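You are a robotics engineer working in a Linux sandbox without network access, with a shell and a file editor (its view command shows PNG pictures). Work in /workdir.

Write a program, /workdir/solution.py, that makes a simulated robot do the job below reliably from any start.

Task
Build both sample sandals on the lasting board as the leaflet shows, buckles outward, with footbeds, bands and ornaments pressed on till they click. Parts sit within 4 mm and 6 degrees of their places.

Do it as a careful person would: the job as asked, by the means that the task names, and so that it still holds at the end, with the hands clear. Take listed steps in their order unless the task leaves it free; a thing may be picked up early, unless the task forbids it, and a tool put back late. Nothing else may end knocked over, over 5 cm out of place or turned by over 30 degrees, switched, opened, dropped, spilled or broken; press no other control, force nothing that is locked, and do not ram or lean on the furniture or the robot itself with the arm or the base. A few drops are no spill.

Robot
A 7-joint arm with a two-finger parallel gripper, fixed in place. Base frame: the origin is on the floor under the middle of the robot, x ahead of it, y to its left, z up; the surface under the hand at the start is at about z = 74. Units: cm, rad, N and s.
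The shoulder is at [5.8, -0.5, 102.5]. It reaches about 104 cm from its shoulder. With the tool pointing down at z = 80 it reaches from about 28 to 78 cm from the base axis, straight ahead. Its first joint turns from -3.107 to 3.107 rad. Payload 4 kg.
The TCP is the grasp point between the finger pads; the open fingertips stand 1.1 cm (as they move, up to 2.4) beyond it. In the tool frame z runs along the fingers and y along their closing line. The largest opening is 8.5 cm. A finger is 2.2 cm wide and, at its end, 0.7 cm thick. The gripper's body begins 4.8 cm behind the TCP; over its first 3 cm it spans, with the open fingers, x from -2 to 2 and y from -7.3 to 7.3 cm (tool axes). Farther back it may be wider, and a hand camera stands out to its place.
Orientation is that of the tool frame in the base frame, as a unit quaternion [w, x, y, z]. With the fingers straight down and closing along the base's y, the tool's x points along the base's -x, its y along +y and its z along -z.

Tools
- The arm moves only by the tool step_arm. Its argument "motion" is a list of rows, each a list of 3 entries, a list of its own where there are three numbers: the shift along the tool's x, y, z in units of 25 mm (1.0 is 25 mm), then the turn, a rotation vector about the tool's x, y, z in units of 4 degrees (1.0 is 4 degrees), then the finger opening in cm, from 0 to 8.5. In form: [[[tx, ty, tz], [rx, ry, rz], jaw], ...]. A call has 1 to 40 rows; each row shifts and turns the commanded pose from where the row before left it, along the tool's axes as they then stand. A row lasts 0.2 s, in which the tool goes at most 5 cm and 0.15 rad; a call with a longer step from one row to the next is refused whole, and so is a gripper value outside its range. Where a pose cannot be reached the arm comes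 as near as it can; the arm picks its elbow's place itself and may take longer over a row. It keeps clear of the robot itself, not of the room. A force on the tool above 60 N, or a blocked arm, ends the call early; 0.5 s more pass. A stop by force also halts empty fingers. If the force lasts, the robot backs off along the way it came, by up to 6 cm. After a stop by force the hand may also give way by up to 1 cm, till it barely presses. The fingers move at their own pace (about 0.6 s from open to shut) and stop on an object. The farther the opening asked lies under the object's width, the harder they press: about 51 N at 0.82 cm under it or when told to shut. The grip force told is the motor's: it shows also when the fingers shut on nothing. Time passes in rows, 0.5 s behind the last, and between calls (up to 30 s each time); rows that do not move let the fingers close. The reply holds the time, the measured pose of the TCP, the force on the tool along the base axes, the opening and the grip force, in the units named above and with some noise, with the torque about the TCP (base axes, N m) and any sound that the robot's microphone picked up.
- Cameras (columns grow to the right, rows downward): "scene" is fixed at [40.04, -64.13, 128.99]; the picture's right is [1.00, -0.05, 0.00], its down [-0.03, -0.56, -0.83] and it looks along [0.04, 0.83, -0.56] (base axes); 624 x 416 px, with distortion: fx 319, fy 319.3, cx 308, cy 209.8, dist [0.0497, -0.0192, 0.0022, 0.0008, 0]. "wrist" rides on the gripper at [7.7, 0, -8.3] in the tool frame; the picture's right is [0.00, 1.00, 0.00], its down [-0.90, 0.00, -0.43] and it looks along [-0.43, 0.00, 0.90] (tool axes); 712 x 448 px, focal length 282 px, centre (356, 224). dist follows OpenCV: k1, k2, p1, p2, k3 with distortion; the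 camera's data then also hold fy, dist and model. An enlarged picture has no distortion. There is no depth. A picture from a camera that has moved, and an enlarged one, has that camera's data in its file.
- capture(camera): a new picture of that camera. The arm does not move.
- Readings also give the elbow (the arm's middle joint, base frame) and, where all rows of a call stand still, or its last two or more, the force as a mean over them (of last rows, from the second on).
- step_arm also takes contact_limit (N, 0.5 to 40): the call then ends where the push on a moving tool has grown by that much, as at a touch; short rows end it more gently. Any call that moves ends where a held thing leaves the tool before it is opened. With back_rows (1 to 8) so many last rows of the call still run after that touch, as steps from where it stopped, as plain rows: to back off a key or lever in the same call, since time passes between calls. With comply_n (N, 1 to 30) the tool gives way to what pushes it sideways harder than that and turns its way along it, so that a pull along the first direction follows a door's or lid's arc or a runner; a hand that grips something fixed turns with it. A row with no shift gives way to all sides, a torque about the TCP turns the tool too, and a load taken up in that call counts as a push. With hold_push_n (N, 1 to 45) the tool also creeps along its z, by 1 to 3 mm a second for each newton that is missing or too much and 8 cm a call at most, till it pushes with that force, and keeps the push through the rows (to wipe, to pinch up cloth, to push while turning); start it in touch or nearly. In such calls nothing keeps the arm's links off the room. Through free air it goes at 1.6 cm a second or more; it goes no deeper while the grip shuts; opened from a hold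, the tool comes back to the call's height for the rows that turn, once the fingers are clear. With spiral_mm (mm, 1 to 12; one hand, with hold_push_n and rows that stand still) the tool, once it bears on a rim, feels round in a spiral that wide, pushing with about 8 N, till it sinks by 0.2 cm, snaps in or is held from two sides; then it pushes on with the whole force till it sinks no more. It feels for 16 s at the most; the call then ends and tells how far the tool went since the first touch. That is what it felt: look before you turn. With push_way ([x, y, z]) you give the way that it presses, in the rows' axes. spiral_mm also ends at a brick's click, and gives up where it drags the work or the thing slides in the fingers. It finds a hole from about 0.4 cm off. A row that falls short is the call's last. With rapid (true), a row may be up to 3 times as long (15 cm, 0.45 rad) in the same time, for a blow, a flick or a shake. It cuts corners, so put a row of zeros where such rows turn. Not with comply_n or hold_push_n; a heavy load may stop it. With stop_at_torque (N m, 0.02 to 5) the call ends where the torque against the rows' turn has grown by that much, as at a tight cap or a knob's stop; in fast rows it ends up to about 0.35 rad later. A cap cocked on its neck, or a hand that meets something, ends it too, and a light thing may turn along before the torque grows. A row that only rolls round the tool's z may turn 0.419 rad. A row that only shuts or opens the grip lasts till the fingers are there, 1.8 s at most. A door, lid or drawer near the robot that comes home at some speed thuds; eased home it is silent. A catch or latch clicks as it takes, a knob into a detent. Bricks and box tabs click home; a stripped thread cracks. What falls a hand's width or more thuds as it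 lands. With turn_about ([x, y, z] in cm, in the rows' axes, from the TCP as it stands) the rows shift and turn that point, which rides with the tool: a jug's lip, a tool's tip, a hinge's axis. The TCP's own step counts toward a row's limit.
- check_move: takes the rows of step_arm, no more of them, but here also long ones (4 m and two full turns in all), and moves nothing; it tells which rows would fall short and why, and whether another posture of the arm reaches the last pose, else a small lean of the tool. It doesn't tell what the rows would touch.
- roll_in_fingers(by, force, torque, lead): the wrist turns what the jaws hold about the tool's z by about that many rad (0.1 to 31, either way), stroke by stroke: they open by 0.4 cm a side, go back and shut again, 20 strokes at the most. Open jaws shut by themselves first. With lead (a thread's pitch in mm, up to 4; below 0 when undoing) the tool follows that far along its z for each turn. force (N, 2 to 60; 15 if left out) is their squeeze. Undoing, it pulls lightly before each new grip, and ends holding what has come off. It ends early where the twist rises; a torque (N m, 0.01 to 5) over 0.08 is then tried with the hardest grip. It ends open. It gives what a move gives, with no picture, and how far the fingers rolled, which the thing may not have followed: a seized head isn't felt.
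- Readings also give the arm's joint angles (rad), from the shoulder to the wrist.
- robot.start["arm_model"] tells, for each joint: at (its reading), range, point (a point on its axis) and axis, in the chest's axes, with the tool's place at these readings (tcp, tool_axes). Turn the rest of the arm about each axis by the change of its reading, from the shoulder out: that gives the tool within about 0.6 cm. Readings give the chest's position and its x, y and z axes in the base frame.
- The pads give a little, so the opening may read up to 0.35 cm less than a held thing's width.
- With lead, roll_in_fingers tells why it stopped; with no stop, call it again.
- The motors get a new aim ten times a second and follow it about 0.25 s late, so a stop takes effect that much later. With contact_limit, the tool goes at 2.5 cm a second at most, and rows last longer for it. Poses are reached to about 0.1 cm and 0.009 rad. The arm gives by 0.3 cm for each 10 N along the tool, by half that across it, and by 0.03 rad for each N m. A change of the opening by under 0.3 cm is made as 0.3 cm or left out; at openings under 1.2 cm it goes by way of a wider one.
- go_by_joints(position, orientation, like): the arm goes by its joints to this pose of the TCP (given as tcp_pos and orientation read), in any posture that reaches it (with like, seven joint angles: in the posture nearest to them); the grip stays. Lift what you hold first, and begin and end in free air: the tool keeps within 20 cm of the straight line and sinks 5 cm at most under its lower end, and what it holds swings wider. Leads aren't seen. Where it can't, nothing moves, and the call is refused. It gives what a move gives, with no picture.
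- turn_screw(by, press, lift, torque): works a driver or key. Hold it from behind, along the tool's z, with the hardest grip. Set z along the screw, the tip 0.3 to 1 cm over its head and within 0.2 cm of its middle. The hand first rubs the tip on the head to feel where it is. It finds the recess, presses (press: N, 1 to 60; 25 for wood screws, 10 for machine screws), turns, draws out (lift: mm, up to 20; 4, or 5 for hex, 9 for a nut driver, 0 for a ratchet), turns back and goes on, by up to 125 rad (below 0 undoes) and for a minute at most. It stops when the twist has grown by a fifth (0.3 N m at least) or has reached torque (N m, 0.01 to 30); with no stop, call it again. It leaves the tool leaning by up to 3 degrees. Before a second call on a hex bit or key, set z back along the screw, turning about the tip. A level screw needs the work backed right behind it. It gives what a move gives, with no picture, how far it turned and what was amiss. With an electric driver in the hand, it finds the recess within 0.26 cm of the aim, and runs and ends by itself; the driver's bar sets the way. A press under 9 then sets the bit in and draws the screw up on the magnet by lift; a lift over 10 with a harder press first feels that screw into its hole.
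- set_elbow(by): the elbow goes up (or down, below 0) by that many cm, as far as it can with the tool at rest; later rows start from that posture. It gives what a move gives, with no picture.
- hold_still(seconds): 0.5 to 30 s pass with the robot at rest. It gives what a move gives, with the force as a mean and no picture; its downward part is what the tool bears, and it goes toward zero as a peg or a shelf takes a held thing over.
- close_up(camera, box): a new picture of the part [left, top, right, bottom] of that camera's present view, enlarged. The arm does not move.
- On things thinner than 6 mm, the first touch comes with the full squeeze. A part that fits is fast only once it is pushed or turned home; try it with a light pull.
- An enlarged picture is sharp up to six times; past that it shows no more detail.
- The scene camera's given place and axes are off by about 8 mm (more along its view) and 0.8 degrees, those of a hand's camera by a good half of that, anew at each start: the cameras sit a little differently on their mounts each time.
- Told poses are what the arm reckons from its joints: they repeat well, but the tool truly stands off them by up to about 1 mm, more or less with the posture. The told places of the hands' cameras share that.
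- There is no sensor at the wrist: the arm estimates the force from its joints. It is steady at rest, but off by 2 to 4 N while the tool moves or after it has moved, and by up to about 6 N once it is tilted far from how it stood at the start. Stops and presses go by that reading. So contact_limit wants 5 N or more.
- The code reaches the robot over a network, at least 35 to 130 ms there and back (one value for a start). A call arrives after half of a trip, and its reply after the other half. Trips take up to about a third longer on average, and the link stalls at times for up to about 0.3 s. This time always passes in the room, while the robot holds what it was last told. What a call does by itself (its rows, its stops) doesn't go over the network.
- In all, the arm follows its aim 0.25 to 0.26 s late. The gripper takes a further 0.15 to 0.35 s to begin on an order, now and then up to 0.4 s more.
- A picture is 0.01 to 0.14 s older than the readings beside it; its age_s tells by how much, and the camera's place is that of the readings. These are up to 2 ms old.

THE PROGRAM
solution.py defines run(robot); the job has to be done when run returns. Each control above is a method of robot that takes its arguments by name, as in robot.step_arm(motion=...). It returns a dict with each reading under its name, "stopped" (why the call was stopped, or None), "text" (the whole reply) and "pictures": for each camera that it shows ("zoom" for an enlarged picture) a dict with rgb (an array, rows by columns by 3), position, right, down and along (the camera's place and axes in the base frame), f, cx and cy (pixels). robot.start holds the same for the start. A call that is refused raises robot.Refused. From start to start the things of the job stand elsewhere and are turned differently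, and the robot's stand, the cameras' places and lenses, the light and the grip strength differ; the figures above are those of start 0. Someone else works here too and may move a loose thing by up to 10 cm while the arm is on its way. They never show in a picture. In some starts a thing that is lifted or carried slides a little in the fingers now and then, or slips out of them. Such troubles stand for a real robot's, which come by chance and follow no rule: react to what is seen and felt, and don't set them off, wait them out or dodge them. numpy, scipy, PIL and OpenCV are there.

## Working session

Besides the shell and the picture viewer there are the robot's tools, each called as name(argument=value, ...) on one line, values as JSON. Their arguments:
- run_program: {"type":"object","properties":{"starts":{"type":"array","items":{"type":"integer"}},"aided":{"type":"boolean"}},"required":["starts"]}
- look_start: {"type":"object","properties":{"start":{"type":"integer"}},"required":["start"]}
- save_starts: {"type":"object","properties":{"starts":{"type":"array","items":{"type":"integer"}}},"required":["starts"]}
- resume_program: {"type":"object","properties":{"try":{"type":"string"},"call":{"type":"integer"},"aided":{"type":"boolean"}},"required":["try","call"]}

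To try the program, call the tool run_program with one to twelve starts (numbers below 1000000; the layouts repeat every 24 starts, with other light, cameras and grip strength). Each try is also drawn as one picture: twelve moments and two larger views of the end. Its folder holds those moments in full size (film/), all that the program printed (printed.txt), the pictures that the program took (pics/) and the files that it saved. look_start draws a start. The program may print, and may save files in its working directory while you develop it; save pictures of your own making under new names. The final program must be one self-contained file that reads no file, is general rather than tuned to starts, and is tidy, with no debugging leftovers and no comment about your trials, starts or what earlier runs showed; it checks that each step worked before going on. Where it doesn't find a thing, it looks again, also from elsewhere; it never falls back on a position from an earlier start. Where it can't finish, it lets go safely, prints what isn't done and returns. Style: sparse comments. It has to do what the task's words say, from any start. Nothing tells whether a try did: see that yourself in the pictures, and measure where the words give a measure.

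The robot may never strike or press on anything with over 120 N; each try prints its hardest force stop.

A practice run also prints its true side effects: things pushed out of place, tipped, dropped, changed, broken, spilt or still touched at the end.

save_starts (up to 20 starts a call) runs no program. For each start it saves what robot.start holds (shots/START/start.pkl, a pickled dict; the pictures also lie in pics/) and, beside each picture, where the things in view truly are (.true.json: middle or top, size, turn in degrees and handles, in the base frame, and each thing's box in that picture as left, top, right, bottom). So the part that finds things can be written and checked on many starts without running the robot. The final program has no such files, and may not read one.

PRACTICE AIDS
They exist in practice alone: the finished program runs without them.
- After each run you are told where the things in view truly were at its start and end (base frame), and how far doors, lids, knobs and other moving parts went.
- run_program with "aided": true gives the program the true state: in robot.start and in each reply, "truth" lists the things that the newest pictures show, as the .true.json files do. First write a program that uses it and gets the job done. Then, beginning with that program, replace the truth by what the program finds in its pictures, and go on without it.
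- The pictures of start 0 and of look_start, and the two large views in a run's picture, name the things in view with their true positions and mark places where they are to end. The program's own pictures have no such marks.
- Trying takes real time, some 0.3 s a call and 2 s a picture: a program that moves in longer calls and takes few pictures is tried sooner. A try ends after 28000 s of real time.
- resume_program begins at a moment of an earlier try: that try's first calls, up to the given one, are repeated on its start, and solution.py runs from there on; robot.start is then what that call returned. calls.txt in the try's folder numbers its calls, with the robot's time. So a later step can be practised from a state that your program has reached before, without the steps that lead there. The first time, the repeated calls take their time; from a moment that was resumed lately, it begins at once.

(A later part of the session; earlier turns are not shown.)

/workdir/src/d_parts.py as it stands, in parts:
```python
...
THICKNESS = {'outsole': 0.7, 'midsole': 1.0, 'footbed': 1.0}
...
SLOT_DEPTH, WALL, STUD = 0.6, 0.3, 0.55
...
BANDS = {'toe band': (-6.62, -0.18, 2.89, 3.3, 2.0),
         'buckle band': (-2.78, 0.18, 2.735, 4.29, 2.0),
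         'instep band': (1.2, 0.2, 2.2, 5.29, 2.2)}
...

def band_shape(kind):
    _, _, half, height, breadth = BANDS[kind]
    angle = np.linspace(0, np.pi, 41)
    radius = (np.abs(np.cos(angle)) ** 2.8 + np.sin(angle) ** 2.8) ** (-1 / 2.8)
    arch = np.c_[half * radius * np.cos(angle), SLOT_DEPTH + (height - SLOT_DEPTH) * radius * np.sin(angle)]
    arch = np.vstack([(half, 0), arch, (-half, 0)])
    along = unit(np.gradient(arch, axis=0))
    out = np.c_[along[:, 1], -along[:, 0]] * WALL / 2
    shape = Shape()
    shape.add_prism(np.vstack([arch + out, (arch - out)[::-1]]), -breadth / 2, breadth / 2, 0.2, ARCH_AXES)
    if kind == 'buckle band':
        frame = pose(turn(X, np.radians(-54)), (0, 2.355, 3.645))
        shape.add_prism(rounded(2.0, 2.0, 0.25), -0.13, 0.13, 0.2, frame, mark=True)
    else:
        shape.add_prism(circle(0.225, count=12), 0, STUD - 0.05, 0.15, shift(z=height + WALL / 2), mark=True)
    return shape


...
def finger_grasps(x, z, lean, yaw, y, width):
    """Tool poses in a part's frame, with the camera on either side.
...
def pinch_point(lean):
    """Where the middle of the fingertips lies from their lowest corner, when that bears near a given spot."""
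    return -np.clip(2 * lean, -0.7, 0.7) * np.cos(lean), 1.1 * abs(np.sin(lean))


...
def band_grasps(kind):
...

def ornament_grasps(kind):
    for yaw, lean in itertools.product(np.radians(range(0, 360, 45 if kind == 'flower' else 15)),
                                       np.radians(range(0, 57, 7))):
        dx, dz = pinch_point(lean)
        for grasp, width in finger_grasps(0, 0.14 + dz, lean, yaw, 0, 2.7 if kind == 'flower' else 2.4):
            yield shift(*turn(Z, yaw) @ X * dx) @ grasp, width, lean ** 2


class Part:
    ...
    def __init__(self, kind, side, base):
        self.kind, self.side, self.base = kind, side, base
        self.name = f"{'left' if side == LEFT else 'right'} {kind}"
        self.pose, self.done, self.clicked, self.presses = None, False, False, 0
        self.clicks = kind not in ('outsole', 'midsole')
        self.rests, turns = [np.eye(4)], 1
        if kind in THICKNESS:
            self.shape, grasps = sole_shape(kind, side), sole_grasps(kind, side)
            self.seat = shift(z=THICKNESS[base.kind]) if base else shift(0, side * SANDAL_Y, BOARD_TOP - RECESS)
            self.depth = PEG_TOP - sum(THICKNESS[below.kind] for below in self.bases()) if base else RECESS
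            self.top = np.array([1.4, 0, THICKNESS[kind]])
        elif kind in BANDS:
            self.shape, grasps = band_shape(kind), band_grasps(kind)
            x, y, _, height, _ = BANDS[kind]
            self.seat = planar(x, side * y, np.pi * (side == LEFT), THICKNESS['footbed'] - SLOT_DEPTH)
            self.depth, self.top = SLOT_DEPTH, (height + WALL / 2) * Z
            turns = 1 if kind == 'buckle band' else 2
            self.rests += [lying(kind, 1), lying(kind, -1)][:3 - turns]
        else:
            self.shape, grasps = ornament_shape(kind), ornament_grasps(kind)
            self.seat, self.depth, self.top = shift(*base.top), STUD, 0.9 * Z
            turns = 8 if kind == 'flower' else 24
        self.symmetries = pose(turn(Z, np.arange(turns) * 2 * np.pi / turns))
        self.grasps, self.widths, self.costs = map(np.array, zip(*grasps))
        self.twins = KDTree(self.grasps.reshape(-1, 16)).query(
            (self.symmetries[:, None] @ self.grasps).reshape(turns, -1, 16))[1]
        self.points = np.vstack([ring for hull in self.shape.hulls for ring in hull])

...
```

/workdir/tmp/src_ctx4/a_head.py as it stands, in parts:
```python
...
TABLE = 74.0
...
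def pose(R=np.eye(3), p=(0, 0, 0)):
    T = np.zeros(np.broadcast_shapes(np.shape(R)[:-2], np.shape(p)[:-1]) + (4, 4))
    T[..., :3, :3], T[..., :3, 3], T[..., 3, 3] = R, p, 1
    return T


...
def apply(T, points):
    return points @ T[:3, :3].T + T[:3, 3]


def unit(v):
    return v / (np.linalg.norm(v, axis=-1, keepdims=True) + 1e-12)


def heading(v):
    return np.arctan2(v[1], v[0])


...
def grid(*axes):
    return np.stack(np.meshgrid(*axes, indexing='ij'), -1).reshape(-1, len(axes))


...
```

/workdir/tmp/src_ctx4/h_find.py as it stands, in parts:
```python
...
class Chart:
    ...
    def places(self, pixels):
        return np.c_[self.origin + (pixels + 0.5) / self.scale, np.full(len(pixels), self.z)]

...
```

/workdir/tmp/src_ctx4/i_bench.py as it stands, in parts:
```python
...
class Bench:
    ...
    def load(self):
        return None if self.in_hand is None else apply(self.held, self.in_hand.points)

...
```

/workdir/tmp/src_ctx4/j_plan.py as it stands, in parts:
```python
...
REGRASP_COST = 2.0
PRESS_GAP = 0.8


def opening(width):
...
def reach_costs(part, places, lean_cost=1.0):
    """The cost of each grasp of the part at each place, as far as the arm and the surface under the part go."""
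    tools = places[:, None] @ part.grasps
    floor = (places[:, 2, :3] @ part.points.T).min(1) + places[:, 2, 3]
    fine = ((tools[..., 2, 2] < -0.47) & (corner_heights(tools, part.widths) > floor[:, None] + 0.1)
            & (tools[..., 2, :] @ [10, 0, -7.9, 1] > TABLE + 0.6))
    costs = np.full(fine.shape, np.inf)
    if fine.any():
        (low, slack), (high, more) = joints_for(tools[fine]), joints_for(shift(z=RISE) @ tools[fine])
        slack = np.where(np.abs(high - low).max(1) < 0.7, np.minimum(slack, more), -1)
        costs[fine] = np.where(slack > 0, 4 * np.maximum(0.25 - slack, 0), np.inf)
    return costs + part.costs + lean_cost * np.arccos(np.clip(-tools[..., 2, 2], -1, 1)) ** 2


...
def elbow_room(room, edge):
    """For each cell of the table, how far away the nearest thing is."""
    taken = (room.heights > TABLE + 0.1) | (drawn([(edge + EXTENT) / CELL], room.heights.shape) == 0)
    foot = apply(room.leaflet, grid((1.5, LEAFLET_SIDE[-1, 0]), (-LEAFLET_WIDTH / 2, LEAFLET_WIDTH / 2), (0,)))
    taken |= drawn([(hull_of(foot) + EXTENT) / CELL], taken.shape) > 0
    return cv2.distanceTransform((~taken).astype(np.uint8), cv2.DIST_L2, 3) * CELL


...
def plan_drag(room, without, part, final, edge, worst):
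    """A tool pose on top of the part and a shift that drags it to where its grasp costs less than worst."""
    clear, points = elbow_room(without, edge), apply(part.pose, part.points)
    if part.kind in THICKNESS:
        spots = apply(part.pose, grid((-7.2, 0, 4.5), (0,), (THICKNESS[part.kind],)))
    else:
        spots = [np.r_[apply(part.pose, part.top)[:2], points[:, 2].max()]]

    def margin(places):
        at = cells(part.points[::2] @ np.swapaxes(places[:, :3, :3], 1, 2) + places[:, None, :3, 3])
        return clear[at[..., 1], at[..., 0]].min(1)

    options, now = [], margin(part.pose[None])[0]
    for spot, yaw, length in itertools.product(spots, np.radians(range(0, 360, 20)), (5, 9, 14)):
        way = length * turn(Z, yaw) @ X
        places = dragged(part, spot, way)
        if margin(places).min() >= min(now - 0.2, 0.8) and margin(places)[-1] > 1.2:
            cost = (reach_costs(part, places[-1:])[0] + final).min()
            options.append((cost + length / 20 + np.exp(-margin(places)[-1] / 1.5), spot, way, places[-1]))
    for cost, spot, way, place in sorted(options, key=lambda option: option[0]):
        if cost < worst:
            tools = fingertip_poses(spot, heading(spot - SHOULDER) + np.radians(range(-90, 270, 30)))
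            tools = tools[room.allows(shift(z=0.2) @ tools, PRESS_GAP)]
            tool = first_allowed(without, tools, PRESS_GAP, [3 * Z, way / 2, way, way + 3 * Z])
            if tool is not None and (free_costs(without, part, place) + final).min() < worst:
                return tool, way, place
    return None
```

```bash
cd /workdir && cat src/k_work.py; cat tmp/dbg.py tmp/x7.py dev.py resume.py sl.sh lg.sh
```

```text
# ---------------------------------------------------------------- building

TRIES = 10
SQUEEZE = 1.0
GUIDE_FORCE, FULL_FORCE = 16.0, 48.0
NUDGES = (0, 0), (0, 0), (0, 0.11), (0, -0.11), (0.13, 0), (-0.13, 0)


def padded(points, margin=1.0):
    return (points[:, None] + grid((-margin, margin), (-margin, margin), (0,))).reshape(-1, 3)


class Builder(Bench):
    """Puts the parts on, one by one."""

    def seat(self, part):
        return (part.base.pose if part.base else self.board) @ part.seat

    def miss(self, part):
        """How far the part is from its seat at most: sideways, and in height."""
        here = apply(part.pose, part.points)
        errors = [np.abs(here - apply(self.seat(part) @ turned, part.points)) for turned in part.symmetries]
        return min((np.linalg.norm(error[:, :2], axis=1).max(), error[:, 2].max()) for error in errors)

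    def around(self, part):
        """The parts already on the same sandal, which may hide this one."""
        return [(other.shape, other.pose) for other in self.parts if other.done and other is not part]

    def add(self, part):
        for _ in range(TRIES):
            try:
                if self.in_hand is not None:
                    self.put_aside()
                if part.pose is None:
                    self.find(part)
                self.advance(part)
            except Trouble as trouble:
                print(f'{part.name}: {trouble}')
                log('TROUBLE', trouble)  #DEV
                self.regain_balance()
            checkpoint(self, part.name)  #DEV
            if part.done:
                return
        raise Trouble(f'the {part.name} would not go on')

    def regain_balance(self):
        """After a trouble: notes whether the part is still in the hand, and draws the hand up."""
        if self.in_hand is not None and self.arm.gap < self.arm.jaw + 0.15:
            self.in_hand.pose = self.in_hand = None
        if self.arm.tool[2, 3] < TABLE + 16:
            self.arm.glide(shift(z=3) @ self.arm.aim)

    def find(self, part):
        self.arm.grip(OPEN)
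        near = self.arm.tool[:3, 3] * [1, 1, 0] + TABLE * Z
        with contextlib.suppress(Trouble):
            self.search([self.look_at(patch(shift(*near), (-18, 18), (-18, 18)), 42)])
        if part.pose is None:
            self.search([self.overview(across) for across in (-38, 0, 38)])
        if part.pose is None:
            for other in self.parts:
                other.pose = other.pose if other.done else None
            raise Trouble('it was not found')

    def advance(self, part):
        """Brings the part one move nearer to its seat."""
        sideways, height = self.miss(part)
        if sideways < 0.5 and height < 0.9 and part.presses < 3:
            return self.press_home(part)
        if sideways < 0.3 and height < 0.25:
            part.done = True
            return print(f'{part.name}: it sits home, but no click was heard')
        room, without = self.room(), self.room(part)
        final = free_costs(without, part, self.seat(part), 2.0)[part.twins].min(0)
        here = free_costs(room, part, part.pose)
        direct = (here + final).min()
        log('advance', part.name, show(part.pose), 'direct', round(direct, 2), 'here', round(here.min(), 2), 'final', round(final.min(), 2))  #DEV
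        if np.isinf(here).all() or (part.kind in THICKNESS and direct > final.min() + 1.5):
            worst = min(direct - 0.7, final.min() + 2.5) if np.isfinite(here).any() else np.inf
            for costs in (final, np.zeros(len(final))):
                drag = plan_drag(room, without, part, costs, self.edge, worst)
                if drag is not None:
                    return self.drag(part, *drag)
                if np.isfinite(here).any():
                    break
        grasp, place = plan_transfer(without, part, here, final, self.edge)
        self.pick(part, grasp)
        if place is None:
            self.mount(part)
        else:
            self.put_down(place)

    def sight(self, part):
        """Makes sure from close by that a resting part is where it was last seen, and measures it anew."""
        view = self.eyes.look(padded(apply(part.pose, part.points), 1.5))
        expected, part.pose = part.pose, None
        for play, angle in ((0.6, 0.1), (1.8, 0.35)):
            place, share = fit_level([view], part.shape, expected, play, angle, self.around(part))
            log('sight', show(expected), show(place), round(share, 2))  #DEV
            if share > 0.62:
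                part.pose = buckle_righted(view, part, place)
                return np.linalg.norm(apply(part.pose, part.points) - apply(expected, part.points), axis=1).max()
        raise Trouble('it is not where it was')

    def drag(self, part, tool, way, place):
        log('drag', show(tool), way.round(1), show(place))  #DEV
        arm = self.arm
        arm.grip(PRESS_GAP)
        self.go(shift(z=3) @ tool)
        if self.sight(part) > 0.8:
            return
        arm.move(shift(z=0.5) @ tool)
        arm.touch(shift(z=-0.5) @ tool)
        arm.move(shift(z=-0.15) @ arm.aim)
        part.pose = None
        arm.move(shift(*way) @ arm.aim, step=0.6)
        arm.move(shift(z=3.5) @ arm.aim)
        self.find(part)

    def pick(self, part, choice):
        arm, grasp, width = self.arm, part.grasps[choice], part.widths[choice]
        log('pick', grasp[:3, 3].round(2), 'width', round(width, 2), 'lean', np.degrees(np.arctan2((part.pose @ grasp)[2, 0], -(part.pose @ grasp)[2, 2])).round())  #DEV
        arm.grip(opening(width))
        self.go(shift(z=RISE) @ part.pose @ grasp)
        moved, goal = self.sight(part), part.pose @ grasp
        if moved > 3 or moved > 0.5 and not self.room().allows(goal[None], arm.jaw, over=-0.1)[0]:
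            raise Trouble('it lies otherwise than was thought')
        arm.move(shift(z=RISE - 1) @ goal)
        arm.touch(goal, step=0.4)
        if arm.tool[2, 3] > goal[2, 3] + 0.35:
            raise Trouble('the fingers came down on something')
        arm.grip(width - SQUEEZE)
        if not -0.9 < arm.gap - width < 0.6:
            part.pose = None
            arm.grip(opening(width))
            raise Trouble('the fingers missed it')
        held = inv(arm.tool) @ part.pose
        self.in_hand, self.width = part, width
        self.held = shift(y=-(held @ grasp)[1, 3]) @ held
        self.came_from = part.pose
        arm.move(shift(z=RISE) @ arm.aim, step=1.5)

    def weigh_up(self, view):
        """Measures how the part sits in the fingers."""
        part, best = self.in_hand, (None, 0)
        squeezed = (self.arm.gap - 0.16) / self.width if part.kind == 'outsole' else 1
        shape, frame = part.shape.squeezed(self.held, squeezed), inv(self.held) @ shift(z=fingertip(self.width) - 0.5)
        for spread in ([0.3, 0.2, 0.2, 0.02, 0.03, 0.025], [1.0, 0.15, 0.7, 0.03, 0.25, 0.04]):
            best = max(best, fit([view], shape, view.tool @ self.held, spread, frame), key=lambda found: found[1])
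            log('in hand', tw(inv(view.tool) @ best[0] @ inv(self.held)), round(best[1], 2))  #DEV
            if best[1] > 0.8:
                break
        if best[1] < 0.5:
            raise Trouble('it has slid in the fingers')
        self.held = inv(view.tool) @ best[0]
        if buckle_righted(view, part, best[0]) is not best[0]:
            raise Trouble('its buckle is on the other side')

    def let_go(self):
        part, arm = self.in_hand, self.arm
        part.pose, self.in_hand = arm.tool @ self.held, None
        arm.grip(opening(self.width))
        arm.move(shift(z=RISE) @ arm.aim)

    def put_down(self, place):
        part, arm = self.in_hand, self.arm
        log('put down', show(place))  #DEV
        self.go(shift(z=4) @ place @ inv(self.held))
        self.weigh_up(self.eyes.look(padded(apply(arm.tool @ self.held, part.points))))
        goal = place @ inv(self.held)
        arm.move(shift(z=3) @ goal)
        arm.touch(shift(z=0.6) @ goal, step=0.4)
        if arm.stopped:
            raise Trouble('something lies where it was to be put down')
        arm.touch(shift(z=-0.15) @ goal)
        self.let_go()
        part.pose = place

    def put_aside(self):
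        """Gets the hand empty, however the part sits in it."""
        goal = self.came_from @ inv(self.held)
        self.go(shift(z=4) @ goal)
        self.arm.touch(shift(z=-0.2) @ goal, step=0.3)
        part = self.in_hand
        self.let_go()
        part.pose = None

    def hidden_share(self, tool, points):
        """How many of the points the hand and its load would hide from the camera."""
        eye, local = self.eyes.mount[:3, 3], apply(inv(tool), points)
        rays = local[:, None] + np.linspace(0, 1, 100)[:, None] * (eye - local)[:, None]
        return np.mean(self.eyes.misses(local) | self.in_hand.shape.contains(apply(inv(self.held), rays)).any(1))

    def hover(self, part):
        """Holds the part above its seat so that the camera sees both; returns which way round it will go on."""
        room, seat = self.room(), self.seat(part)
        goals = seat @ part.symmetries @ inv(self.held)
        feet = apply(seat, part.points[part.points[:, 2] < 0.01]) + part.depth * Z
        joints, slack = joints_for(goals)
        costs = (np.arccos(np.clip(-goals[:, 2, 2], -1, 1)) ** 2 + 4 * np.maximum(0.25 - slack, 0)
                 + 0.03 * np.abs(joints - self.arm.joints).max(1))
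        for k in np.argsort(costs):
            if not room.allows(goals[k][None], opening(self.width), over=-0.25)[0]:
                continue
            heights, ahead = part.depth + np.array([3, 4.5, 2]), unit(goals[k][:3, 0] * [1, 1, 0])
            if part.kind in THICKNESS:
                offsets = [seat[:3, 1] * way * 7.5 + up * Z for way in (-part.side, part.side) for up in heights]
            else:
                offsets = [across * np.cross(Z, ahead) - back * ahead + up * Z
                           for across, back, up in grid((0, 2.5, -2.5), (3, 2, 4.5, 1, 0, -2), heights)]
                offsets.sort(key=lambda offset: self.hidden_share(shift(*offset) @ goals[k], feet) // 0.26)
            for offset in offsets:
                tools = pose(p=offset * grid((0, 0.5, 1), (0,), (1,))[:, [0, 0, 2]]) @ goals[k]
                if room.allows(tools, self.arm.gap, self.load(), over=0.3).all():
                    log('hover', (offset @ goals[k][:3, :3]).round(1))  #DEV
                    self.go(tools[-1])
                    return part.symmetries[k], offset[2]
        raise Trouble('it cannot be put on as it is held')

    def sight_base(self, part, view):
        """Measures the base in the same picture as the held part, so that the camera's errors cancel."""
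        base = part.base if part.base and part.base.base else None
        shape, expected = (base.shape, base.pose) if base else (self.board_shape, self.board)
        others = [(part.shape, view.tool @ self.held), *self.around(base)]
        place, share = fit([view], shape, expected, [0.5, 0.5, 0.15, 0.005, 0.005, 0.02], shift(*shape.points.mean(0)), others)
        log('base', show(expected), tw(inv(expected) @ place), round(share, 2))  #DEV
        if share < 0.45:
            raise Trouble('its base is not where it was')
        for other in self.parts:
            if other.done and (base is None or other.side == part.side):
                other.pose = place @ inv(expected) @ other.pose
        if base is None:
            self.board = place

    def push_on(self, part, goal):
        """Lowers the held part onto its seat and presses; tells whether it has gone in far enough to be let go."""
        arm, clicks, home = self.arm, self.arm.clicks, goal[2, 3]
        entered = home + (0.17 if part.kind in ORNAMENTS else 0.35)
        arm.move(shift(z=part.depth + 0.4) @ goal, rest=1)
        log('off goal', tw(inv(shift(z=part.depth + 0.4) @ goal) @ arm.tool))  #DEV
        arm.touch(shift(z=-0.2) @ goal)
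        log('touched', (arm.tool - goal)[:3, 3].round(2))  #DEV
        if part.base and arm.clicks == clicks and arm.tool[2, 3] > entered - 0.05:
            arm.press(GUIDE_FORCE, home + 0.12)
            log('guided', (arm.tool - goal)[:3, 3].round(2))  #DEV
        went_in = arm.tool[2, 3] < entered
        if went_in and part.clicks and arm.clicks == clicks:
            force = arm.press(FULL_FORCE, home - 0.3)
            log('pressed', (arm.tool - goal)[:3, 3].round(2), force.round())  #DEV
            # An ornament that gives way to a light push has only tipped in the fingers.
            went_in = force > 1.6 * GUIDE_FORCE or part.kind not in ORNAMENTS
        part.clicked, part.presses = arm.clicks > clicks, 0
        return went_in or part.clicked

    def mount(self, part):
        arm = self.arm
        for nudge in NUDGES:
            turned, height = self.hover(part)
            view = self.eyes.look(padded(np.vstack([apply(T, part.points) for T in (arm.tool @ self.held, self.seat(part))]), 1.5))
            self.weigh_up(view)
            self.sight_base(part, view)
            goal = self.seat(part) @ shift(*nudge) @ turned @ inv(self.held)
            if not self.room().allows(goal[None], opening(self.width), over=-0.25)[0]:
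                continue
            arm.move(shift(z=height) @ goal)
            if self.push_on(part, goal):
                self.let_go()
                part.pose = self.seat(part) @ turned
                return self.inspect(part)
            arm.move(shift(z=height) @ goal, step=0.6)
        raise Trouble('it does not go in')

    def inspect(self, part):
        """Measures a part that has just been put on."""
        view = self.eyes.look(padded(apply(part.pose, part.points)))
        expected, others, best = part.pose, self.around(part), (None, 0)
        frame, rise = shift(*part.shape.points.mean(0)), 0.05 if part.clicked else 0.2
        for play, angle, search in ((0.1, 0.01, False), (0.5, 0.05, True)):
            found = fit([view], part.shape, expected, [play, play, rise, 0.01, 0.01, angle], frame, others, search)
            best = max(best, found, key=lambda other: other[1])
            log('inspect', tw(inv(self.seat(part)) @ best[0]), round(best[1], 2))  #DEV
            if best[1] > 0.75:
                break
        part.pose = best[0] if best[1] > 0.55 else expected if part.clicked else None
        if part.pose is None:
            raise Trouble('it is not on its seat')
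        sideways, height = self.miss(part)
        log('miss', round(sideways, 2), round(height, 2), part.clicked)  #DEV
        part.done = part.clicked or (not part.clicks and sideways < 0.35 and height < 0.3)

    def press_home(self, part):
        """Presses on top of a part that sits on its seat."""
        arm, clicks = self.arm, self.arm.clicks
        point, along = apply(part.pose, part.top), heading(self.seat(part)[:, 0])
        tool = first_allowed(self.room(part), fingertip_poses(point, [along, along + np.pi]), PRESS_GAP, [0 * Z, RISE * Z])
        if tool is None:
            raise Trouble('its top cannot be reached')
        arm.grip(PRESS_GAP)
        self.go(shift(z=3) @ tool)
        arm.move(shift(z=1.5) @ tool, rest=1)
        arm.touch(shift(z=-0.5) @ tool)
        if arm.clicks == clicks:
            arm.press(FULL_FORCE + 3 * part.presses if part.clicks else GUIDE_FORCE, tool[2, 3] - 1.5)
        part.presses += 1
        part.clicked = arm.clicks > clicks
        if part.clicked:
            part.pose = shift(z=(self.seat(part) - part.pose)[2, 3]) @ part.pose
        arm.move(shift(z=RISE) @ tool)
        arm.grip(OPEN)
        self.inspect(part)


import pickle, base64, time as _time
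VIEWS, CALLS, LAST, LOG = [], [0], [0], open('log.txt', 'w')
def log(*a):
    print(f'[{CALLS[0]}]', *a, file=LOG, flush=True)
def show(T):
    return 'None' if T is None else f'({T[0,3]:.2f},{T[1,3]:.2f},{T[2,3]:.2f} y{np.degrees(heading(T[:,1])):.1f} t{np.degrees(np.arccos(min(1,T[2,2]))):.1f})'
def tw(T):
    v = untwist(T); return '[%.2f %.2f %.2f | %.1f %.1f %.1f]' % (*v[:3], *np.degrees(v[3:]))
class Proxy:
    def __init__(s, robot):
        s.r, s.start, s.Refused = robot, robot.start, robot.Refused
    def __getattr__(s, name):
        def call(**k):
            if name == 'go_by_joints': log('    swing', np.round(LAST[0], 2).tolist(), '->', np.round(k['like'], 2).tolist(), np.round(k['position'], 1).tolist())
            try: out = getattr(s.r, name)(**k)
            except s.r.Refused as e:
                log(name, 'REFUSED', e); raise
            CALLS[0] += 1
            LAST[0] = out.get('joint angles', LAST[0])
            if name in ('step_arm', 'hold_still') or out['stopped']:
                extra = [l for l in out['text'].split('\n') if l.split(':')[0] not in ('time','tcp_pos','orientation','contact_force','moment','finger_gap','finger_force','joint angles','elbow','chest position','chest axes')]
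                log('   ', name, len(k.get('motion', [])), {a: (np.round(b, 2).tolist()) for a, b in k.items() if a not in ('motion','like','position','orientation')} or '', out['tcp_pos'], 'F', out['contact_force'], 'gap', out['finger_gap'], out['finger_force'], out['stopped'] or '', *extra)
            return out
        return call
_look = Eyes.look
def look(self, points=None):
    v = _look(self, points); v.call = CALLS[0]; log('view', len(VIEWS)); VIEWS.append(v); return v
Eyes.look = look
def brief(b):
    return dict(board=b.board, leaflet=b.leaflet, table=b.table, edge=b.edge, lasts=b.lasts, camera=b.camera, correction=b.eyes.correction, mount=b.eyes.mount,
                poses=[p.pose for p in b.parts], done=[p.done for p in b.parts], joints=b.arm.joints, aim=b.arm.aim, jaw=b.arm.jaw, call=CALLS[0])
def dump(b, name='state.pkl'):
    pickle.dump(dict(brief(b), views=[dict(v.__dict__, rgb=v.rgb.round().astype(np.uint8)) for v in VIEWS]), open(name, 'wb'))
CKS = {}
def checkpoint(b, why=''):
    CKS[CALLS[0]] = pickle.dumps(brief(b)); pickle.dump(CKS, open('cks.pkl', 'wb')); log('CHECKPOINT', why)
def begin(robot, cls):
    r = Proxy(robot)
    if 'RESUME' not in globals(): return cls(r)
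    d = pickle.loads(base64.b64decode(RESUME)); CALLS[0] = d['call']
    r.start = dict(r.hold_still(seconds=0.5), pictures=r.capture(camera='wrist')['pictures']); r.start['pictures']['scene'] = dict(position=d['camera'])
    b = cls(r)
    for k in 'board leaflet table edge lasts'.split(): setattr(b, k, d[k])
    b.eyes.correction, b.eyes.mount, b.arm.aim, b.arm.jaw = d['correction'], d['mount'], d['aim'], d['jaw']
    for p, T, dn in zip(b.parts, d['poses'], d['done']): p.pose, p.done = T, dn
    return b
def run(robot):
    t = _time.time(); b = begin(robot, Builder)
    try:
        if b.edge is None:
            b.get_bearings()
            run_, rise = LEAFLET_SIDE[1]; g = grid(np.linspace(0.03, 0.5, 4), np.linspace(8, 20, 4))
            with contextlib.suppress(Trouble): b.look_at(apply(b.leaflet, np.c_[g[:, 0] * run_ + 0.3, g[:, 1], g[:, 0] * rise + 0.3]), 35); log('LEAFLET', len(VIEWS) - 1)
            checkpoint(b, 'survey')
        for part in b.parts:
            if not part.done: b.add(part)
        print('ALL DONE')
    except Trouble as e: print('GAVE UP', e)
    finally: dump(b); print(len(VIEWS), 'views', CALLS, round(_time.time() - t), 's cpu', round(_time.process_time()))
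import json,glob,os,sys,pickle,time,numpy as np,cv2
for f in sorted(glob.glob('/workdir/src/*.py')): exec(compile(open(f).read(),f,'exec'))
np.set_printoptions(precision=3,suppress=True,linewidth=160)
def save(ims,cols=2,sc=1,f='/workdir/tmp/a.png'):
    ims=[cv2.resize(np.ascontiguousarray(i if i.ndim==3 else np.dstack([i]*3)).astype('uint8'),None,fx=sc,fy=sc,interpolation=cv2.INTER_AREA) for i in ims]
    h=max(i.shape[0] for i in ims); w=max(i.shape[1] for i in ims); M=np.zeros(((len(ims)+cols-1)//cols*h,cols*w,3),'uint8')
    for k,i in enumerate(ims): M[k//cols*h:k//cols*h+i.shape[0],k%cols*w:k%cols*w+i.shape[1]]=i
    cv2.imwrite(f,np.ascontiguousarray(M[:,:,::-1]))
def overlay(v,items,k=1):
    im=cv2.resize(np.ascontiguousarray((255*(np.clip(v.rgb,0,255)/255.)**.75).astype('uint8')),None,fx=k,fy=k,interpolation=cv2.INTER_CUBIC)
    for it in items:
        shape,T=it[:2]
        try: e=Edges(v,shape,T,.1,it[2] if len(it)>2 else ())
        except Trouble: continue
        t,w=e.found(np.zeros(len(e.index)),1.5); hit=(np.abs(t)<max(1.2,.04*e.scale))&(w>.03)
        for p,h in zip(e.pixels,hit): cv2.circle(im,tuple(np.round((p*k-.5)*16).astype(int)),16,(0,255,0) if h else (255,0,255),-1,cv2.LINE_AA,4)
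    return im
from dev_kin import CAM
def loadview(run,n,E=np.eye(4),gap=8.5):
    f=[x for x in glob.glob(f'/workdir/runs/{run}*/pics/{n:03d}_*.png') if 'scene' not in x][0]
    c=json.load(open(f[:-3]+'json')); c['rgb']=cv2.imread(f)[:,:,::-1]
    return View(c,told_camera(c)@inv(CAM),CAM,E,gap)
def state(run):
    d=pickle.load(open(glob.glob(f'/workdir/runs/{run}*/state.pkl')[0],'rb')); V=[]
    for x in d['views']:
        v=View.__new__(View); v.__dict__.update(x); v.rgb=v.rgb.astype('float32'); V.append(v)
    d['views']=V; return d
class Fake:
    class Refused(Exception): pass
    def __init__(s,n): s.start=pickle.load(open(f'/workdir/shots/{n%24}/start.pkl','rb'))
def bench_of(run,cls=None):
    d=state(run); n=int(glob.glob(f'/workdir/runs/{run}*')[0].split('start')[1]); b=(cls or Bench)(Fake(n))
    for k in 'board leaflet table edge lasts camera'.split(): setattr(b,k,d[k])
    b.eyes.correction=d['correction']; b.eyes.mount=d['mount'] if 'mount' in d else d['mounts'][0]; b.arm.joints=d['joints']
    for p,T,dn in zip(b.parts,d['poses'],d['done']): p.pose=T; p.done=dn
    b.views=d['views']; b.n=n
    if b.lasts and np.shape(b.lasts[0])!=(4,4): b.map_table(b.views[1:4])
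    return b
def truth(n):
    T={}
    for c in ['scene','wrist']:
        for t in json.load(open(f'/workdir/shots/{n%24}/pics/000_{c}.true.json'))['things']: T[(t['name'],tuple(t['centre']))]=t
    return list(T.values())
def check(b):
    out=[]
    for p in b.parts:
        if p.pose is None: out.append(p.name+' LOST'); continue
        c=apply(p.pose,(p.points.min(0)+p.points.max(0))/2)
        ts=[t for t in truth(b.n) if (p.name==t['name'] if p.kind in THICKNESS else p.kind in t['name'])]
        if not ts: out.append(p.name+' ?'); continue
        t=min(ts,key=lambda t:np.linalg.norm(c-t['centre'])); per=360 if p.kind in THICKNESS else 180 if p.kind in BANDS else 45 if p.kind=='flower' else 1e-3
        dy=(np.degrees(heading(p.pose[:,1]))-t['yaw']+per/2)%per-per/2; e=c-t['centre']
        out.append(f"{p.side:+d}{p.kind[:3]}({e[0]:.1f},{e[1]:.1f},{dy:.0f})")
    return ' '.join(out)
def log(*a): pass
def show(T): return ''
def tw(T): return ''
def checkpoint(*a): pass
def from_ck(run,call,cls):
    b=bench_of(run,cls); d=pickle.loads(pickle.load(open(glob.glob(f'/workdir/runs/{run}*/cks.pkl')[0],'rb'))[call])
    for k in 'board leaflet table edge lasts camera'.split(): setattr(b,k,d[k])
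    b.eyes.correction=d['correction']; b.eyes.mount=d['mount'] if 'mount' in d else d['mounts'][0]; b.arm.joints=d['joints']; b.arm.aim=b.arm.tool=d['aim']
    for p,T,dn in zip(b.parts,d['poses'],d['done']): p.pose=T; p.done=dn
    b.V={v.call:v for v in b.views}
    return b
def roomimg(b,mid,half=30,part=None,k=3):
    room=b.room(part); a=cells(np.array(mid)-half); n=int(2*half/CELL); H=room.heights[a[1]:a[1]+n,a[0]:a[0]+n]
    P=np.c_[(grid(np.arange(n),np.arange(n))[:,::-1]+a)*CELL-EXTENT,np.full(n*n,TABLE+.1)]
    im=np.dstack([np.clip((H-TABLE)*25+30,0,255)]*3); im[(room.to_leaflet(P)<=0).reshape(n,n)]=(200,100,0)
    return cv2.resize(im[::-1].astype('uint8'),None,fx=k,fy=k,interpolation=cv2.INTER_NEAREST)
import sys,pickle,glob,base64
# resume.py RUN CALL -> tmp/res.py
c=pickle.load(open(glob.glob(f'/workdir/runs/{sys.argv[1]}*/cks.pkl')[0],'rb'))
open('/workdir/tmp/res.py','w').write(f'\nRESUME = {base64.b64encode(c[int(sys.argv[2])])!r}\n')
#!/bin/bash
# sl.sh RUN [from] [to]: short log
./lg.sh $1 | grep -v '^\[[0-9]*\]  s \|keys\|view \|swing' | awk -v a=${2:-0} -v b=${3:-99999} '{n=substr($1,2)+0; if(n>=a&&n<=b)print}' | cut -c1-170
#!/bin/bash
cat /workdir/runs/$1*/log.txt | sed 's/joints allow[^]]*\]//; s/mean force: \[[^]]*\]//; s/; the commanded pose now lies.*got//; s/the force on the tool changed by as much as was asked/TOUCH/; s/np.float64//g; s/contact_limit/cl/; s/    step_arm/ s/'
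```

```bash
cd /workdir && cp -r src tmp/src_ctx5 && ls runs | tail -20 && ls runs/024_start7* | head -20 && cat runs/024_start7*/printed.txt && python3 -c "
import json
for n in range(24):
    T={}
    for c in ['scene','wrist']:
        for t in json.load(open(f'shots/{n}/pics/000_{c}.true.json'))['things']: T[(t['name'],tuple(t['centre']))]=t
    import numpy as np
    out=[]
    for (name,c),t in T.items():
        r=np.hypot(c[0]-6,c[1])
        if r>78 and ('band' in name or 'concho' in name or 'flower' in name or 'sole' in name or 'footbed' in name): out.append(f'{name[:12]}:{r:.0f}/z{c[2]:.1f}')
    print(n,len(T),' '.join(out))
"
```

```text
015_start0
016_start0
017_start0
018_start0
019_start0
020_start0
021_start0
022_start0
023_start1
023_start2
023_start3
023_start4
024_start10
024_start11
024_start12
024_start13
024_start6
024_start7
024_start8
024_start9
calls.txt
cks.pkl
film
film.png
log.txt
pics
printed.txt
solution.py
state.pkl
left outsole: the fingers missed it
left outsole: it cannot be put on as it is held
right instep band: too little of the thing is in view
right instep band: it was not found
right instep band: it was not found
right instep band: it was not found
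right instep band: it was not found
right instep band: it was not found
right instep band: it was not found
right instep band: it was not found
right instep band: it was not found
right instep band: it was not found
GAVE UP the right instep band would not go on
169 views [525] 940 s cpu 137
0 16 left midsole:89/z74.5 right footbe:93/z74.5 toe band:82/z75.0
1 16 right footbe:92/z74.5
2 16 right footbe:84/z74.5
3 16 left midsole:81/z74.5 right footbe:88/z74.5 instep band:78/z75.1
4 16 left midsole:83/z74.5 right footbe:94/z74.5
5 16 right footbe:86/z74.5
6 16 right footbe:89/z74.5
7 16 right footbe:85/z74.5 instep band:91/z75.1
8 16 left midsole:80/z74.5 right footbe:86/z74.5
9 16 right footbe:91/z74.5
10 16 left midsole:81/z74.5 right footbe:85/z74.5
11 16 right footbe:89/z74.5
12 16 right footbe:85/z74.5 instep band:91/z75.1
13 16 left footbed:79/z74.5 right footbe:85/z74.5
14 16 left footbed:81/z74.5 right footbe:88/z74.5
15 16 left midsole:83/z74.5 instep band:86/z75.1
16 16 left midsole:85/z74.5 right outsol:78/z75.1 right footbe:87/z74.5
17 16 left midsole:82/z74.5 right footbe:88/z74.5
18 16 left midsole:87/z74.5 right outsol:82/z75.1 right footbe:91/z74.5
19 16 right footbe:87/z74.5
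20 16 left midsole:80/z74.5 right footbe:88/z74.5 instep band:91/z75.1
21 16 left midsole:83/z74.5 left footbed:79/z74.5 right footbe:91/z74.5
22 16 left midsole:92/z74.5 right outsol:80/z75.1 buckle band:79/z75.0 right footbe:93/z74.5
23 16 left midsole:78/z74.5 right footbe:85/z74.5
```

View /workdir/shots/7/pics/000_scene.png

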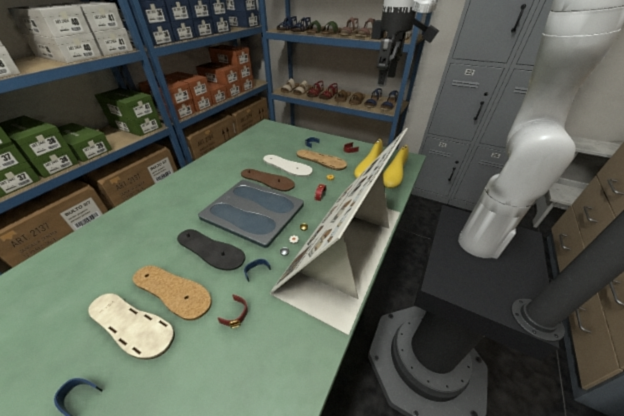

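```bash
cd /workdir && for s in 6 7 8 9 10 11 12 13; do echo "== $s"; ./sl.sh 024_start$s | awk '/advance left midsole/{exit} /advance .* outsole|inspect|miss|touched|in hand|TROUBLE/{print}' | cut -c1-110; done
```

```text
== 6
[41] advance left outsole (67.66,1.31,74.00 y91.9 t0.0) direct 0.26 here 0.13 final 0.13
[50] in hand [0.18 -0.00 -0.09 | -0.2 -0.2 -0.5] 0.8
[50] in hand [0.18 -0.01 -0.14 | -0.5 -0.1 -0.4] 0.83
[53] touched [0.04 0.04 0.23]
[56] inspect [0.00 0.03 -0.03 | 0.0 0.1 -0.3] 0.81
[56] miss 0.1 0.06 False
[56] advance right outsole (69.63,36.37,74.00 y91.1 t0.0) direct 0.55 here 0.25 final 0.13
[65] in hand [0.13 -0.00 -0.08 | -0.0 0.2 0.2] 0.89
[68] touched [0.05 0.06 0.07]
[71] inspect [0.06 -0.02 -0.02 | 0.0 -0.2 -0.0] 0.63
[71] inspect [0.05 0.12 -0.04 | -0.0 -0.1 0.2] 0.9
[71] miss 0.17 0.05 False
== 7
[41] advance left outsole (73.29,1.54,74.00 y92.1 t0.0) direct 0.26 here 0.13 final 0.13
[48] TROUBLE the fingers missed it
[52] advance left outsole (65.83,0.60,74.00 y95.5 t0.0) direct 0.26 here 0.13 final 0.13
[61] in hand [0.11 0.01 0.00 | 0.0 0.3 0.7] 0.18
[61] in hand [-0.33 0.01 -0.18 | -0.0 12.8 -0.5] 0.71
[64] touched [0.08 0.03 0.55]
[67] in hand [-0.13 0.01 -0.05 | -0.0 1.6 0.4] 0.46
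[67] in hand [-0.15 -0.02 -0.03 | 0.0 5.0 -0.0] 0.83
[67] TROUBLE it cannot be put on as it is held
[75] advance left outsole (65.64,0.66,74.00 y95.1 t0.0) direct 0.26 here 0.13 final 0.13
[84] in hand [0.08 -0.03 -0.10 | -0.0 0.1 -0.0] 0.81
[87] touched [0.01 0.02 0.23]
[90] inspect [0.03 -0.01 -0.02 | 0.0 0.0 -0.0] 0.87
[90] miss 0.03 0.03 False
[90] advance right outsole (68.05,35.59,74.00 y87.9 t0.0) direct 0.55 here 0.25 final 0.13
[99] in hand [0.14 -0.03 -0.07 | 0.0 1.7 -0.1] 0.89
[102] touched [0.04 0.02 0.25]
[105] inspect [-0.02 0.04 -0.06 | 0.0 0.1 -0.1] 0.89
[105] miss 0.07 0.07 False
== 8
[40] advance left outsole (69.30,4.82,74.00 y87.7 t0.0) direct 0.26 here 0.13 final 0.13
[49] in hand [0.15 0.00 -0.05 | 0.1 0.0 0.5] 0.74
[49] in hand [0.06 -0.02 -0.15 | -0.1 1.0 0.4] 0.9
[52] touched [0.02 0.06 0.35]
[55] in hand [0.00 -0.01 0.03 | -0.1 -0.2 0.1] 0.9
[58] touched [0.04 0.06 0.37]
[61] in hand [0.00 -0.00 0.01 | -0.0 -0.1 0.0] 0.9
[64] touched [ 0.   -0.09  0.36]
[67] in hand [0.00 -0.00 0.01 | -0.0 -0.1 -0.0] 0.92
[70] touched [0.   0.09 0.38]
[73] in hand [0.00 -0.00 -0.00 | -0.0 -0.0 -0.0] 0.9
[76] touched [0.03 0.03 0.33]
[79] inspect [0.02 -0.05 0.01 | -0.0 -0.0 0.4] 0.74
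[79] inspect [0.13 -0.03 0.09 | 0.0 -0.1 0.8] 0.88
[79] miss 0.24 0.1 False
[79] advance right outsole (67.48,40.03,74.00 y91.5 t0.0) direct 0.55 here 0.25 final 0.13
[88] in hand [0.08 -0.05 -0.09 | 0.0 0.3 -0.1] 0.96
[91] touched [0.05 0.04 0.26]
[94] inspect [-0.03 0.03 -0.12 | -0.0 -0.0 0.1] 0.91
[94] miss 0.06 0.12 False
== 9
[40] advance left outsole (72.01,-5.31,74.00 y92.2 t0.0) direct 0.26 here 0.13 final 0.13
[49] in hand [0.11 0.02 -0.07 | -0.2 -0.0 0.2] 0.87
[52] touched [0.01 0.03 0.13]
[55] inspect [0.01 -0.00 -0.07 | -0.0 0.0 0.1] 0.84
[55] miss 0.03 0.08 False
[55] advance right outsole (73.07,30.90,74.00 y93.3 t0.0) direct 0.55 here 0.25 final 0.13
[64] in hand [0.12 0.01 -0.08 | -0.1 0.3 0.2] 0.88
[67] touched [-0.    0.02  0.22]
[70] inspect [-0.04 0.02 -0.09 | -0.0 0.1 -0.1] 0.87
[70] miss 0.05 0.1 False
== 10
[41] advance left outsole (67.44,-0.93,74.00 y91.0 t0.0) direct 0.26 here 0.13 final 0.13
[50] in hand [0.18 0.03 -0.08 | -0.0 -0.2 0.1] 0.71
[50] in hand [0.19 0.02 -0.13 | -0.3 -0.2 0.2] 0.82
[53] touched [ 0.07 -0.02  0.21]
[56] inspect [-0.00 0.03 -0.05 | 0.0 0.0 -0.0] 0.82
[56] miss 0.03 0.06 False
[56] advance right outsole (70.15,34.74,74.00 y86.8 t0.0) direct 0.55 here 0.25 final 0.13
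[65] in hand [0.16 0.05 -0.07 | -0.1 0.4 0.2] 0.9
[68] touched [0.02 0.02 0.14]
[71] inspect [0.02 -0.05 0.01 | 0.0 -0.1 0.1] 0.79
[71] miss 0.06 0.02 False
== 11
[39] advance left outsole (70.23,-0.24,74.00 y91.9 t0.0) direct 0.26 here 0.13 final 0.13
[48] in hand [0.15 0.02 -0.08 | -0.1 0.1 -0.1] 0.9
[51] touched [ 0.05 -0.05  0.2 ]
[54] inspect [-0.03 -0.02 -0.06 | -0.0 0.1 0.1] 0.86
[54] miss 0.05 0.07 False
[54] advance right outsole (73.26,36.90,74.00 y91.2 t0.0) direct 0.93 here 0.4 final 0.13
[63] in hand [0.16 0.00 0.00 | 0.3 0.6 -1.2] 0.43
[63] in hand [-0.29 0.04 -0.30 | -0.3 9.5 0.3] 0.94
[66] touched [0.03 0.07 0.25]
[69] inspect [-0.03 0.03 0.02 | 0.0 0.0 -0.2] 0.56
[69] inspect [0.01 0.16 -0.06 | -0.0 -0.1 -0.0] 0.91
[69] miss 0.16 0.08 False
== 12
[40] advance left outsole (61.77,6.55,74.00 y90.9 t0.0) direct 0.26 here 0.13 final 0.13
[49] in hand [0.08 0.02 -0.13 | -0.1 -0.5 -0.2] 0.83
[52] touched [0.05 0.04 0.12]
[55] inspect [0.00 0.02 0.03 | 0.1 0.0 -0.3] 0.8
[55] miss 0.07 0.03 False
[55] advance right outsole (64.48,40.70,74.00 y84.7 t0.0) direct 0.55 here 0.25 final 0.13
[64] in hand [0.10 0.02 -0.13 | -0.1 0.5 0.2] 0.89
[67] touched [0.04 0.03 0.12]
[70] inspect [-0.00 0.02 -0.08 | -0.1 0.1 0.1] 0.9
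[70] miss 0.03 0.1 False
== 13
[39] advance left outsole (69.26,-4.56,74.00 y94.9 t0.0) direct 0.26 here 0.13 final 0.13
[48] in hand [0.09 -0.04 -0.11 | 0.0 0.0 -0.0] 0.84
[51] touched [-0.   -0.    0.15]
[54] inspect [0.01 -0.02 0.01 | -0.0 0.1 0.0] 0.85
[54] miss 0.03 0.03 False
[54] advance right outsole (68.41,31.40,74.00 y94.4 t0.0) direct 0.33 here 0.16 final 0.13
[63] in hand [0.14 -0.03 -0.09 | -0.0 0.1 -0.3] 0.91
[66] touched [0.03 0.01 0.11]
[69] inspect [-0.01 0.01 -0.08 | -0.0 0.1 0.0] 0.87
[69] miss 0.02 0.09 False
```

```bash
cd /workdir && cat runs/024_start11*/printed.txt; ./sl.sh 024_start11 130 260 | grep -v CHECKPOINT | cut -c1-150 | head -50; grep -c "drag " runs/02[34]*/log.txt
```

```text
right footbed: too little of the thing is in view
right footbed: too little of the thing is in view
right footbed: too little of the thing is in view
right footbed: too little of the thing is in view
right footbed: too little of the thing is in view
right footbed: too little of the thing is in view
right footbed: too little of the thing is in view
right footbed: too little of the thing is in view
right footbed: it is not where it was
GAVE UP the right footbed would not go on
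79 views [278] 501 s cpu 48
[130] go_by_joints REFUSED it found no way there; nothing moved
[134] advance right footbed (72.07,60.19,74.00 y-107.1 t0.0) direct inf here inf final 0.13
[134] drag (77.71,57.09,77.19 y-51.5 t120.0) [-10.7  -9.    0. ] (71.52,55.48,74.00 y152.7 t0.0)
[137] sight (72.07,60.19,74.00 y-107.1 t0.0) (72.08,60.37,74.00 y-106.0 t0.0) 0.19
[137] TROUBLE too little of the thing is in view
[144] go_by_joints REFUSED it found no way there; nothing moved
[145] go_by_joints REFUSED it found no way there; nothing moved
[146] go_by_joints REFUSED it found no way there; nothing moved
[147] go_by_joints REFUSED it found no way there; nothing moved
[151] advance right footbed (72.10,60.18,74.00 y-107.1 t0.0) direct inf here inf final 0.13
[151] drag (77.74,57.07,77.19 y-51.5 t120.0) [-10.7  -9.    0. ] (71.55,55.46,74.00 y152.8 t0.0)
[154] sight (72.10,60.18,74.00 y-107.1 t0.0) (72.09,60.40,74.00 y-106.4 t0.0) 0.23
[154] TROUBLE too little of the thing is in view
[158] advance right footbed (71.86,59.87,74.00 y-107.1 t0.0) direct inf here inf final 0.13
[158] drag (77.50,56.76,77.19 y-51.6 t120.0) [-10.7  -9.    0. ] (71.31,55.15,74.00 y152.8 t0.0)
[161] sight (71.86,59.87,74.00 y-107.1 t0.0) (71.88,60.15,74.00 y-105.4 t0.0) 0.33
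[161] TROUBLE too little of the thing is in view
[168] go_by_joints REFUSED it found no way there; nothing moved
[169] go_by_joints REFUSED it found no way there; nothing moved
[170] go_by_joints REFUSED it found no way there; nothing moved
[171] go_by_joints REFUSED it found no way there; nothing moved
[175] advance right footbed (72.06,60.18,74.00 y-107.1 t0.0) direct inf here inf final 0.13
[175] drag (77.70,57.07,77.19 y-51.5 t120.0) [-10.7  -9.    0. ] (71.52,55.46,74.00 y152.7 t0.0)
[178] sight (72.06,60.18,74.00 y-107.1 t0.0) (72.06,60.37,74.00 y-103.5 t0.0) 0.26
[178] TROUBLE too little of the thing is in view
[185] go_by_joints REFUSED it found no way there; nothing moved
[186] go_by_joints REFUSED it found no way there; nothing moved
[187] go_by_joints REFUSED it found no way there; nothing moved
[188] go_by_joints REFUSED it found no way there; nothing moved
[192] advance right footbed (72.06,60.17,74.00 y-107.1 t0.0) direct inf here inf final 0.13
[192] drag (77.70,57.06,77.19 y-51.5 t120.0) [-10.7  -9.    0. ] (71.51,55.46,74.00 y152.8 t0.0)
[195] sight (72.06,60.17,74.00 y-107.1 t0.0) (72.06,60.30,74.00 y-107.1 t0.0) 0.12
[195] TROUBLE too little of the thing is in view
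[202] go_by_joints REFUSED it found no way there; nothing moved
[203] go_by_joints REFUSED it found no way there; nothing moved
[204] go_by_joints REFUSED it found no way there; nothing moved
[204] go_by_joints REFUSED it found no way there; nothing moved
[205] go_by_joints REFUSED it found no way there; nothing moved
[209] advance right footbed (72.09,60.16,74.00 y-107.1 t0.0) direct inf here inf final 0.13
[209] drag (77.72,57.05,77.19 y-51.5 t120.0) [-10.7  -9.    0. ] (71.54,55.44,74.00 y152.7 t0.0)
[212] sight (72.09,60.16,74.00 y-107.1 t0.0) (72.07,60.34,74.00 y-106.6 t0.0) 0.14
[212] TROUBLE too little of the thing is in view
[219] go_by_joints REFUSED it found no way there; nothing moved
[220] go_by_joints REFUSED it found no way there; nothing moved
[221] go_by_joints REFUSED it found no way there; nothing moved
[222] go_by_joints REFUSED it found no way there; nothing moved
[226] advance right footbed (72.04,60.17,74.00 y-107.1 t0.0) direct inf here inf final 0.13
[226] drag (77.68,57.06,77.19 y-51.5 t120.0) [-10.7  -9.    0. ] (71.49,55.45,74.00 y152.7 t0.0)
[229] sight (72.04,60.17,74.00 y-107.1 t0.0) (72.07,60.36,74.00 y-107.1 t0.0) 0.21
[229] TROUBLE too little of the thing is in view
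runs/023_start1/log.txt:2
runs/023_start2/log.txt:2
runs/023_start3/log.txt:4
runs/023_start4/log.txt:3
runs/024_start10/log.txt:1
runs/024_start11/log.txt:10
runs/024_start12/log.txt:2
runs/024_start13/log.txt:4
runs/024_start6/log.txt:2
runs/024_start7/log.txt:3
runs/024_start8/log.txt:3
runs/024_start9/log.txt:2
```

```bash
cd /workdir && python3 - <<'E'
import re
def sub(f,a,b,n=1):
    s=open(f).read(); assert s.count(a)>=1,(f,a); open(f,'w').write(s.replace(a,b) if n==0 else s.replace(a,b,n))
f='src/d_parts.py'
sub(f,'''def band_shape(kind):
    _, _, half, height, breadth = BANDS[kind]
    angle = np.linspace(0, np.pi, 41)
    radius = (np.abs(np.cos(angle)) ** 2.8 + np.sin(angle) ** 2.8) ** (-1 / 2.8)
    arch = np.c_[half * radius * np.cos(angle), SLOT_DEPTH + (height - SLOT_DEPTH) * radius * np.sin(angle)]
    arch = np.vstack([(half, 0), arch, (-half, 0)])
    along = unit(np.gradient(arch, axis=0))
    out =''','''def arch_of(kind):
    """Points (y, z) along the middle of a band's wall, and the way it runs at each."""
    _, _, half, height, _ = BANDS[kind]
    angle = np.linspace(0, np.pi, 41)
    radius = (np.abs(np.cos(angle)) ** 2.8 + np.sin(angle) ** 2.8) ** (-1 / 2.8)
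    arch = np.c_[half * radius * np.cos(angle), SLOT_DEPTH + (height - SLOT_DEPTH) * radius * np.sin(angle)]
    arch = np.vstack([(half, 0), arch, (-half, 0)])
    return arch, unit(np.gradient(arch, axis=0))


def band_shape(kind):
    _, _, _, height, breadth = BANDS[kind]
    arch, along = arch_of(kind)
    out =''')
sub(f,'''def ornament_grasps(kind):''','''def wall_grasps(kind):
    """Pinches of the wall of a band that lies on its rim; they serve only to fetch it from an awkward place."""
    arch, along = arch_of(kind)
    for k, up, lean in itertools.product((3, 9, 12, 21, 30, 33, 39), (X, -X), np.radians(range(-56, 57, 14))):
        way = np.r_[0, along[k]]
        rim = pose(np.column_stack([way, np.cross(up, way), up]), np.r_[0, arch[k]] + up * BANDS[kind][4] / 2)
        dx, dz = pinch_point(lean)
        for grasp, width in finger_grasps(dx, dz - 1.0, lean, 0, 0, 0.6):
            yield rim @ grasp, width, 1.5 + 0.3 * (k not in (3, 39))


def ornament_grasps(kind):''')
sub(f,"band_shape(kind), band_grasps(kind)","band_shape(kind), [*band_grasps(kind), *wall_grasps(kind)]")
f='src/j_plan.py'
sub(f,"PRESS_GAP = 0.8\n","PRESS_GAP = 0.8\nTHIN = 1.0\n")
sub(f,'''> TABLE + 0.6))
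''','''> TABLE + 0.6)
            & ((part.widths > THIN) | (np.abs(places[:, 2, :1]) > 0.9)))
''')
sub(f,'''    if part.kind in THICKNESS:
        spots = apply(part.pose, grid((-7.2, 0, 4.5), (0,), (THICKNESS[part.kind],)))
    else:
        spots = [np.r_[apply(part.pose, part.top)[:2], points[:, 2].max()]]
''','''    spots = apply(part.pose, grid((-7.2, 0, 4.5) if part.kind in THICKNESS else (0,), (0,), part.top[2:]))
''')
sub(f,"    clear, points = elbow_room(without, edge), apply(part.pose, part.points)\n","    clear = elbow_room(without, edge)\n")
E
cat > tmp/t1.py <<'E'
exec(open('dev.py').read())
for k in BANDS:
    a,t=arch_of(k); print(k,[(i,a[i].round(1).tolist(),int(np.degrees(heading(t[i])))) for i in (3,4,5,6,9,10,11,12,13,14,15,16,17,21)])
E
python3 tmp/t1.py
```

```text
toe band [(3, [2.9, 1.0], 92), (4, [2.9, 1.2], 94), (5, [2.8, 1.5], 98), (6, [2.8, 1.7], 102), (9, [2.6, 2.3], 121), (10, [2.4, 2.5], 128), (11, [2.3, 2.7], 136), (12, [2.1, 2.9], 144), (13, [1.9, 3.0], 152), (14, [1.6, 3.1], 158), (15, [1.4, 3.2], 164), (16, [1.2, 3.2], 169), (17, [0.9, 3.3], 172), (21, [0.0, 3.3], 180)]
buckle band [(3, [2.7, 1.2], 91), (4, [2.7, 1.5], 93), (5, [2.7, 1.8], 95), (6, [2.7, 2.1], 98), (9, [2.4, 3.0], 112), (10, [2.3, 3.2], 119), (11, [2.1, 3.5], 126), (12, [2.0, 3.7], 134), (13, [1.8, 3.9], 142), (14, [1.5, 4.0], 150), (15, [1.3, 4.1], 157), (16, [1.1, 4.2], 164), (17, [0.9, 4.2], 169), (21, [0.0, 4.3], 180)]
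instep band [(3, [2.2, 1.3], 91), (4, [2.2, 1.7], 92), (5, [2.2, 2.1], 93), (6, [2.1, 2.5], 95), (9, [1.9, 3.6], 104), (10, [1.8, 4.0], 109), (11, [1.7, 4.3], 115), (12, [1.6, 4.5], 121), (13, [1.4, 4.7], 129), (14, [1.2, 4.9], 138), (15, [1.1, 5.1], 147), (16, [0.9, 5.2], 156), (17, [0.7, 5.2], 163), (21, [0.0, 5.3], 180)]
```

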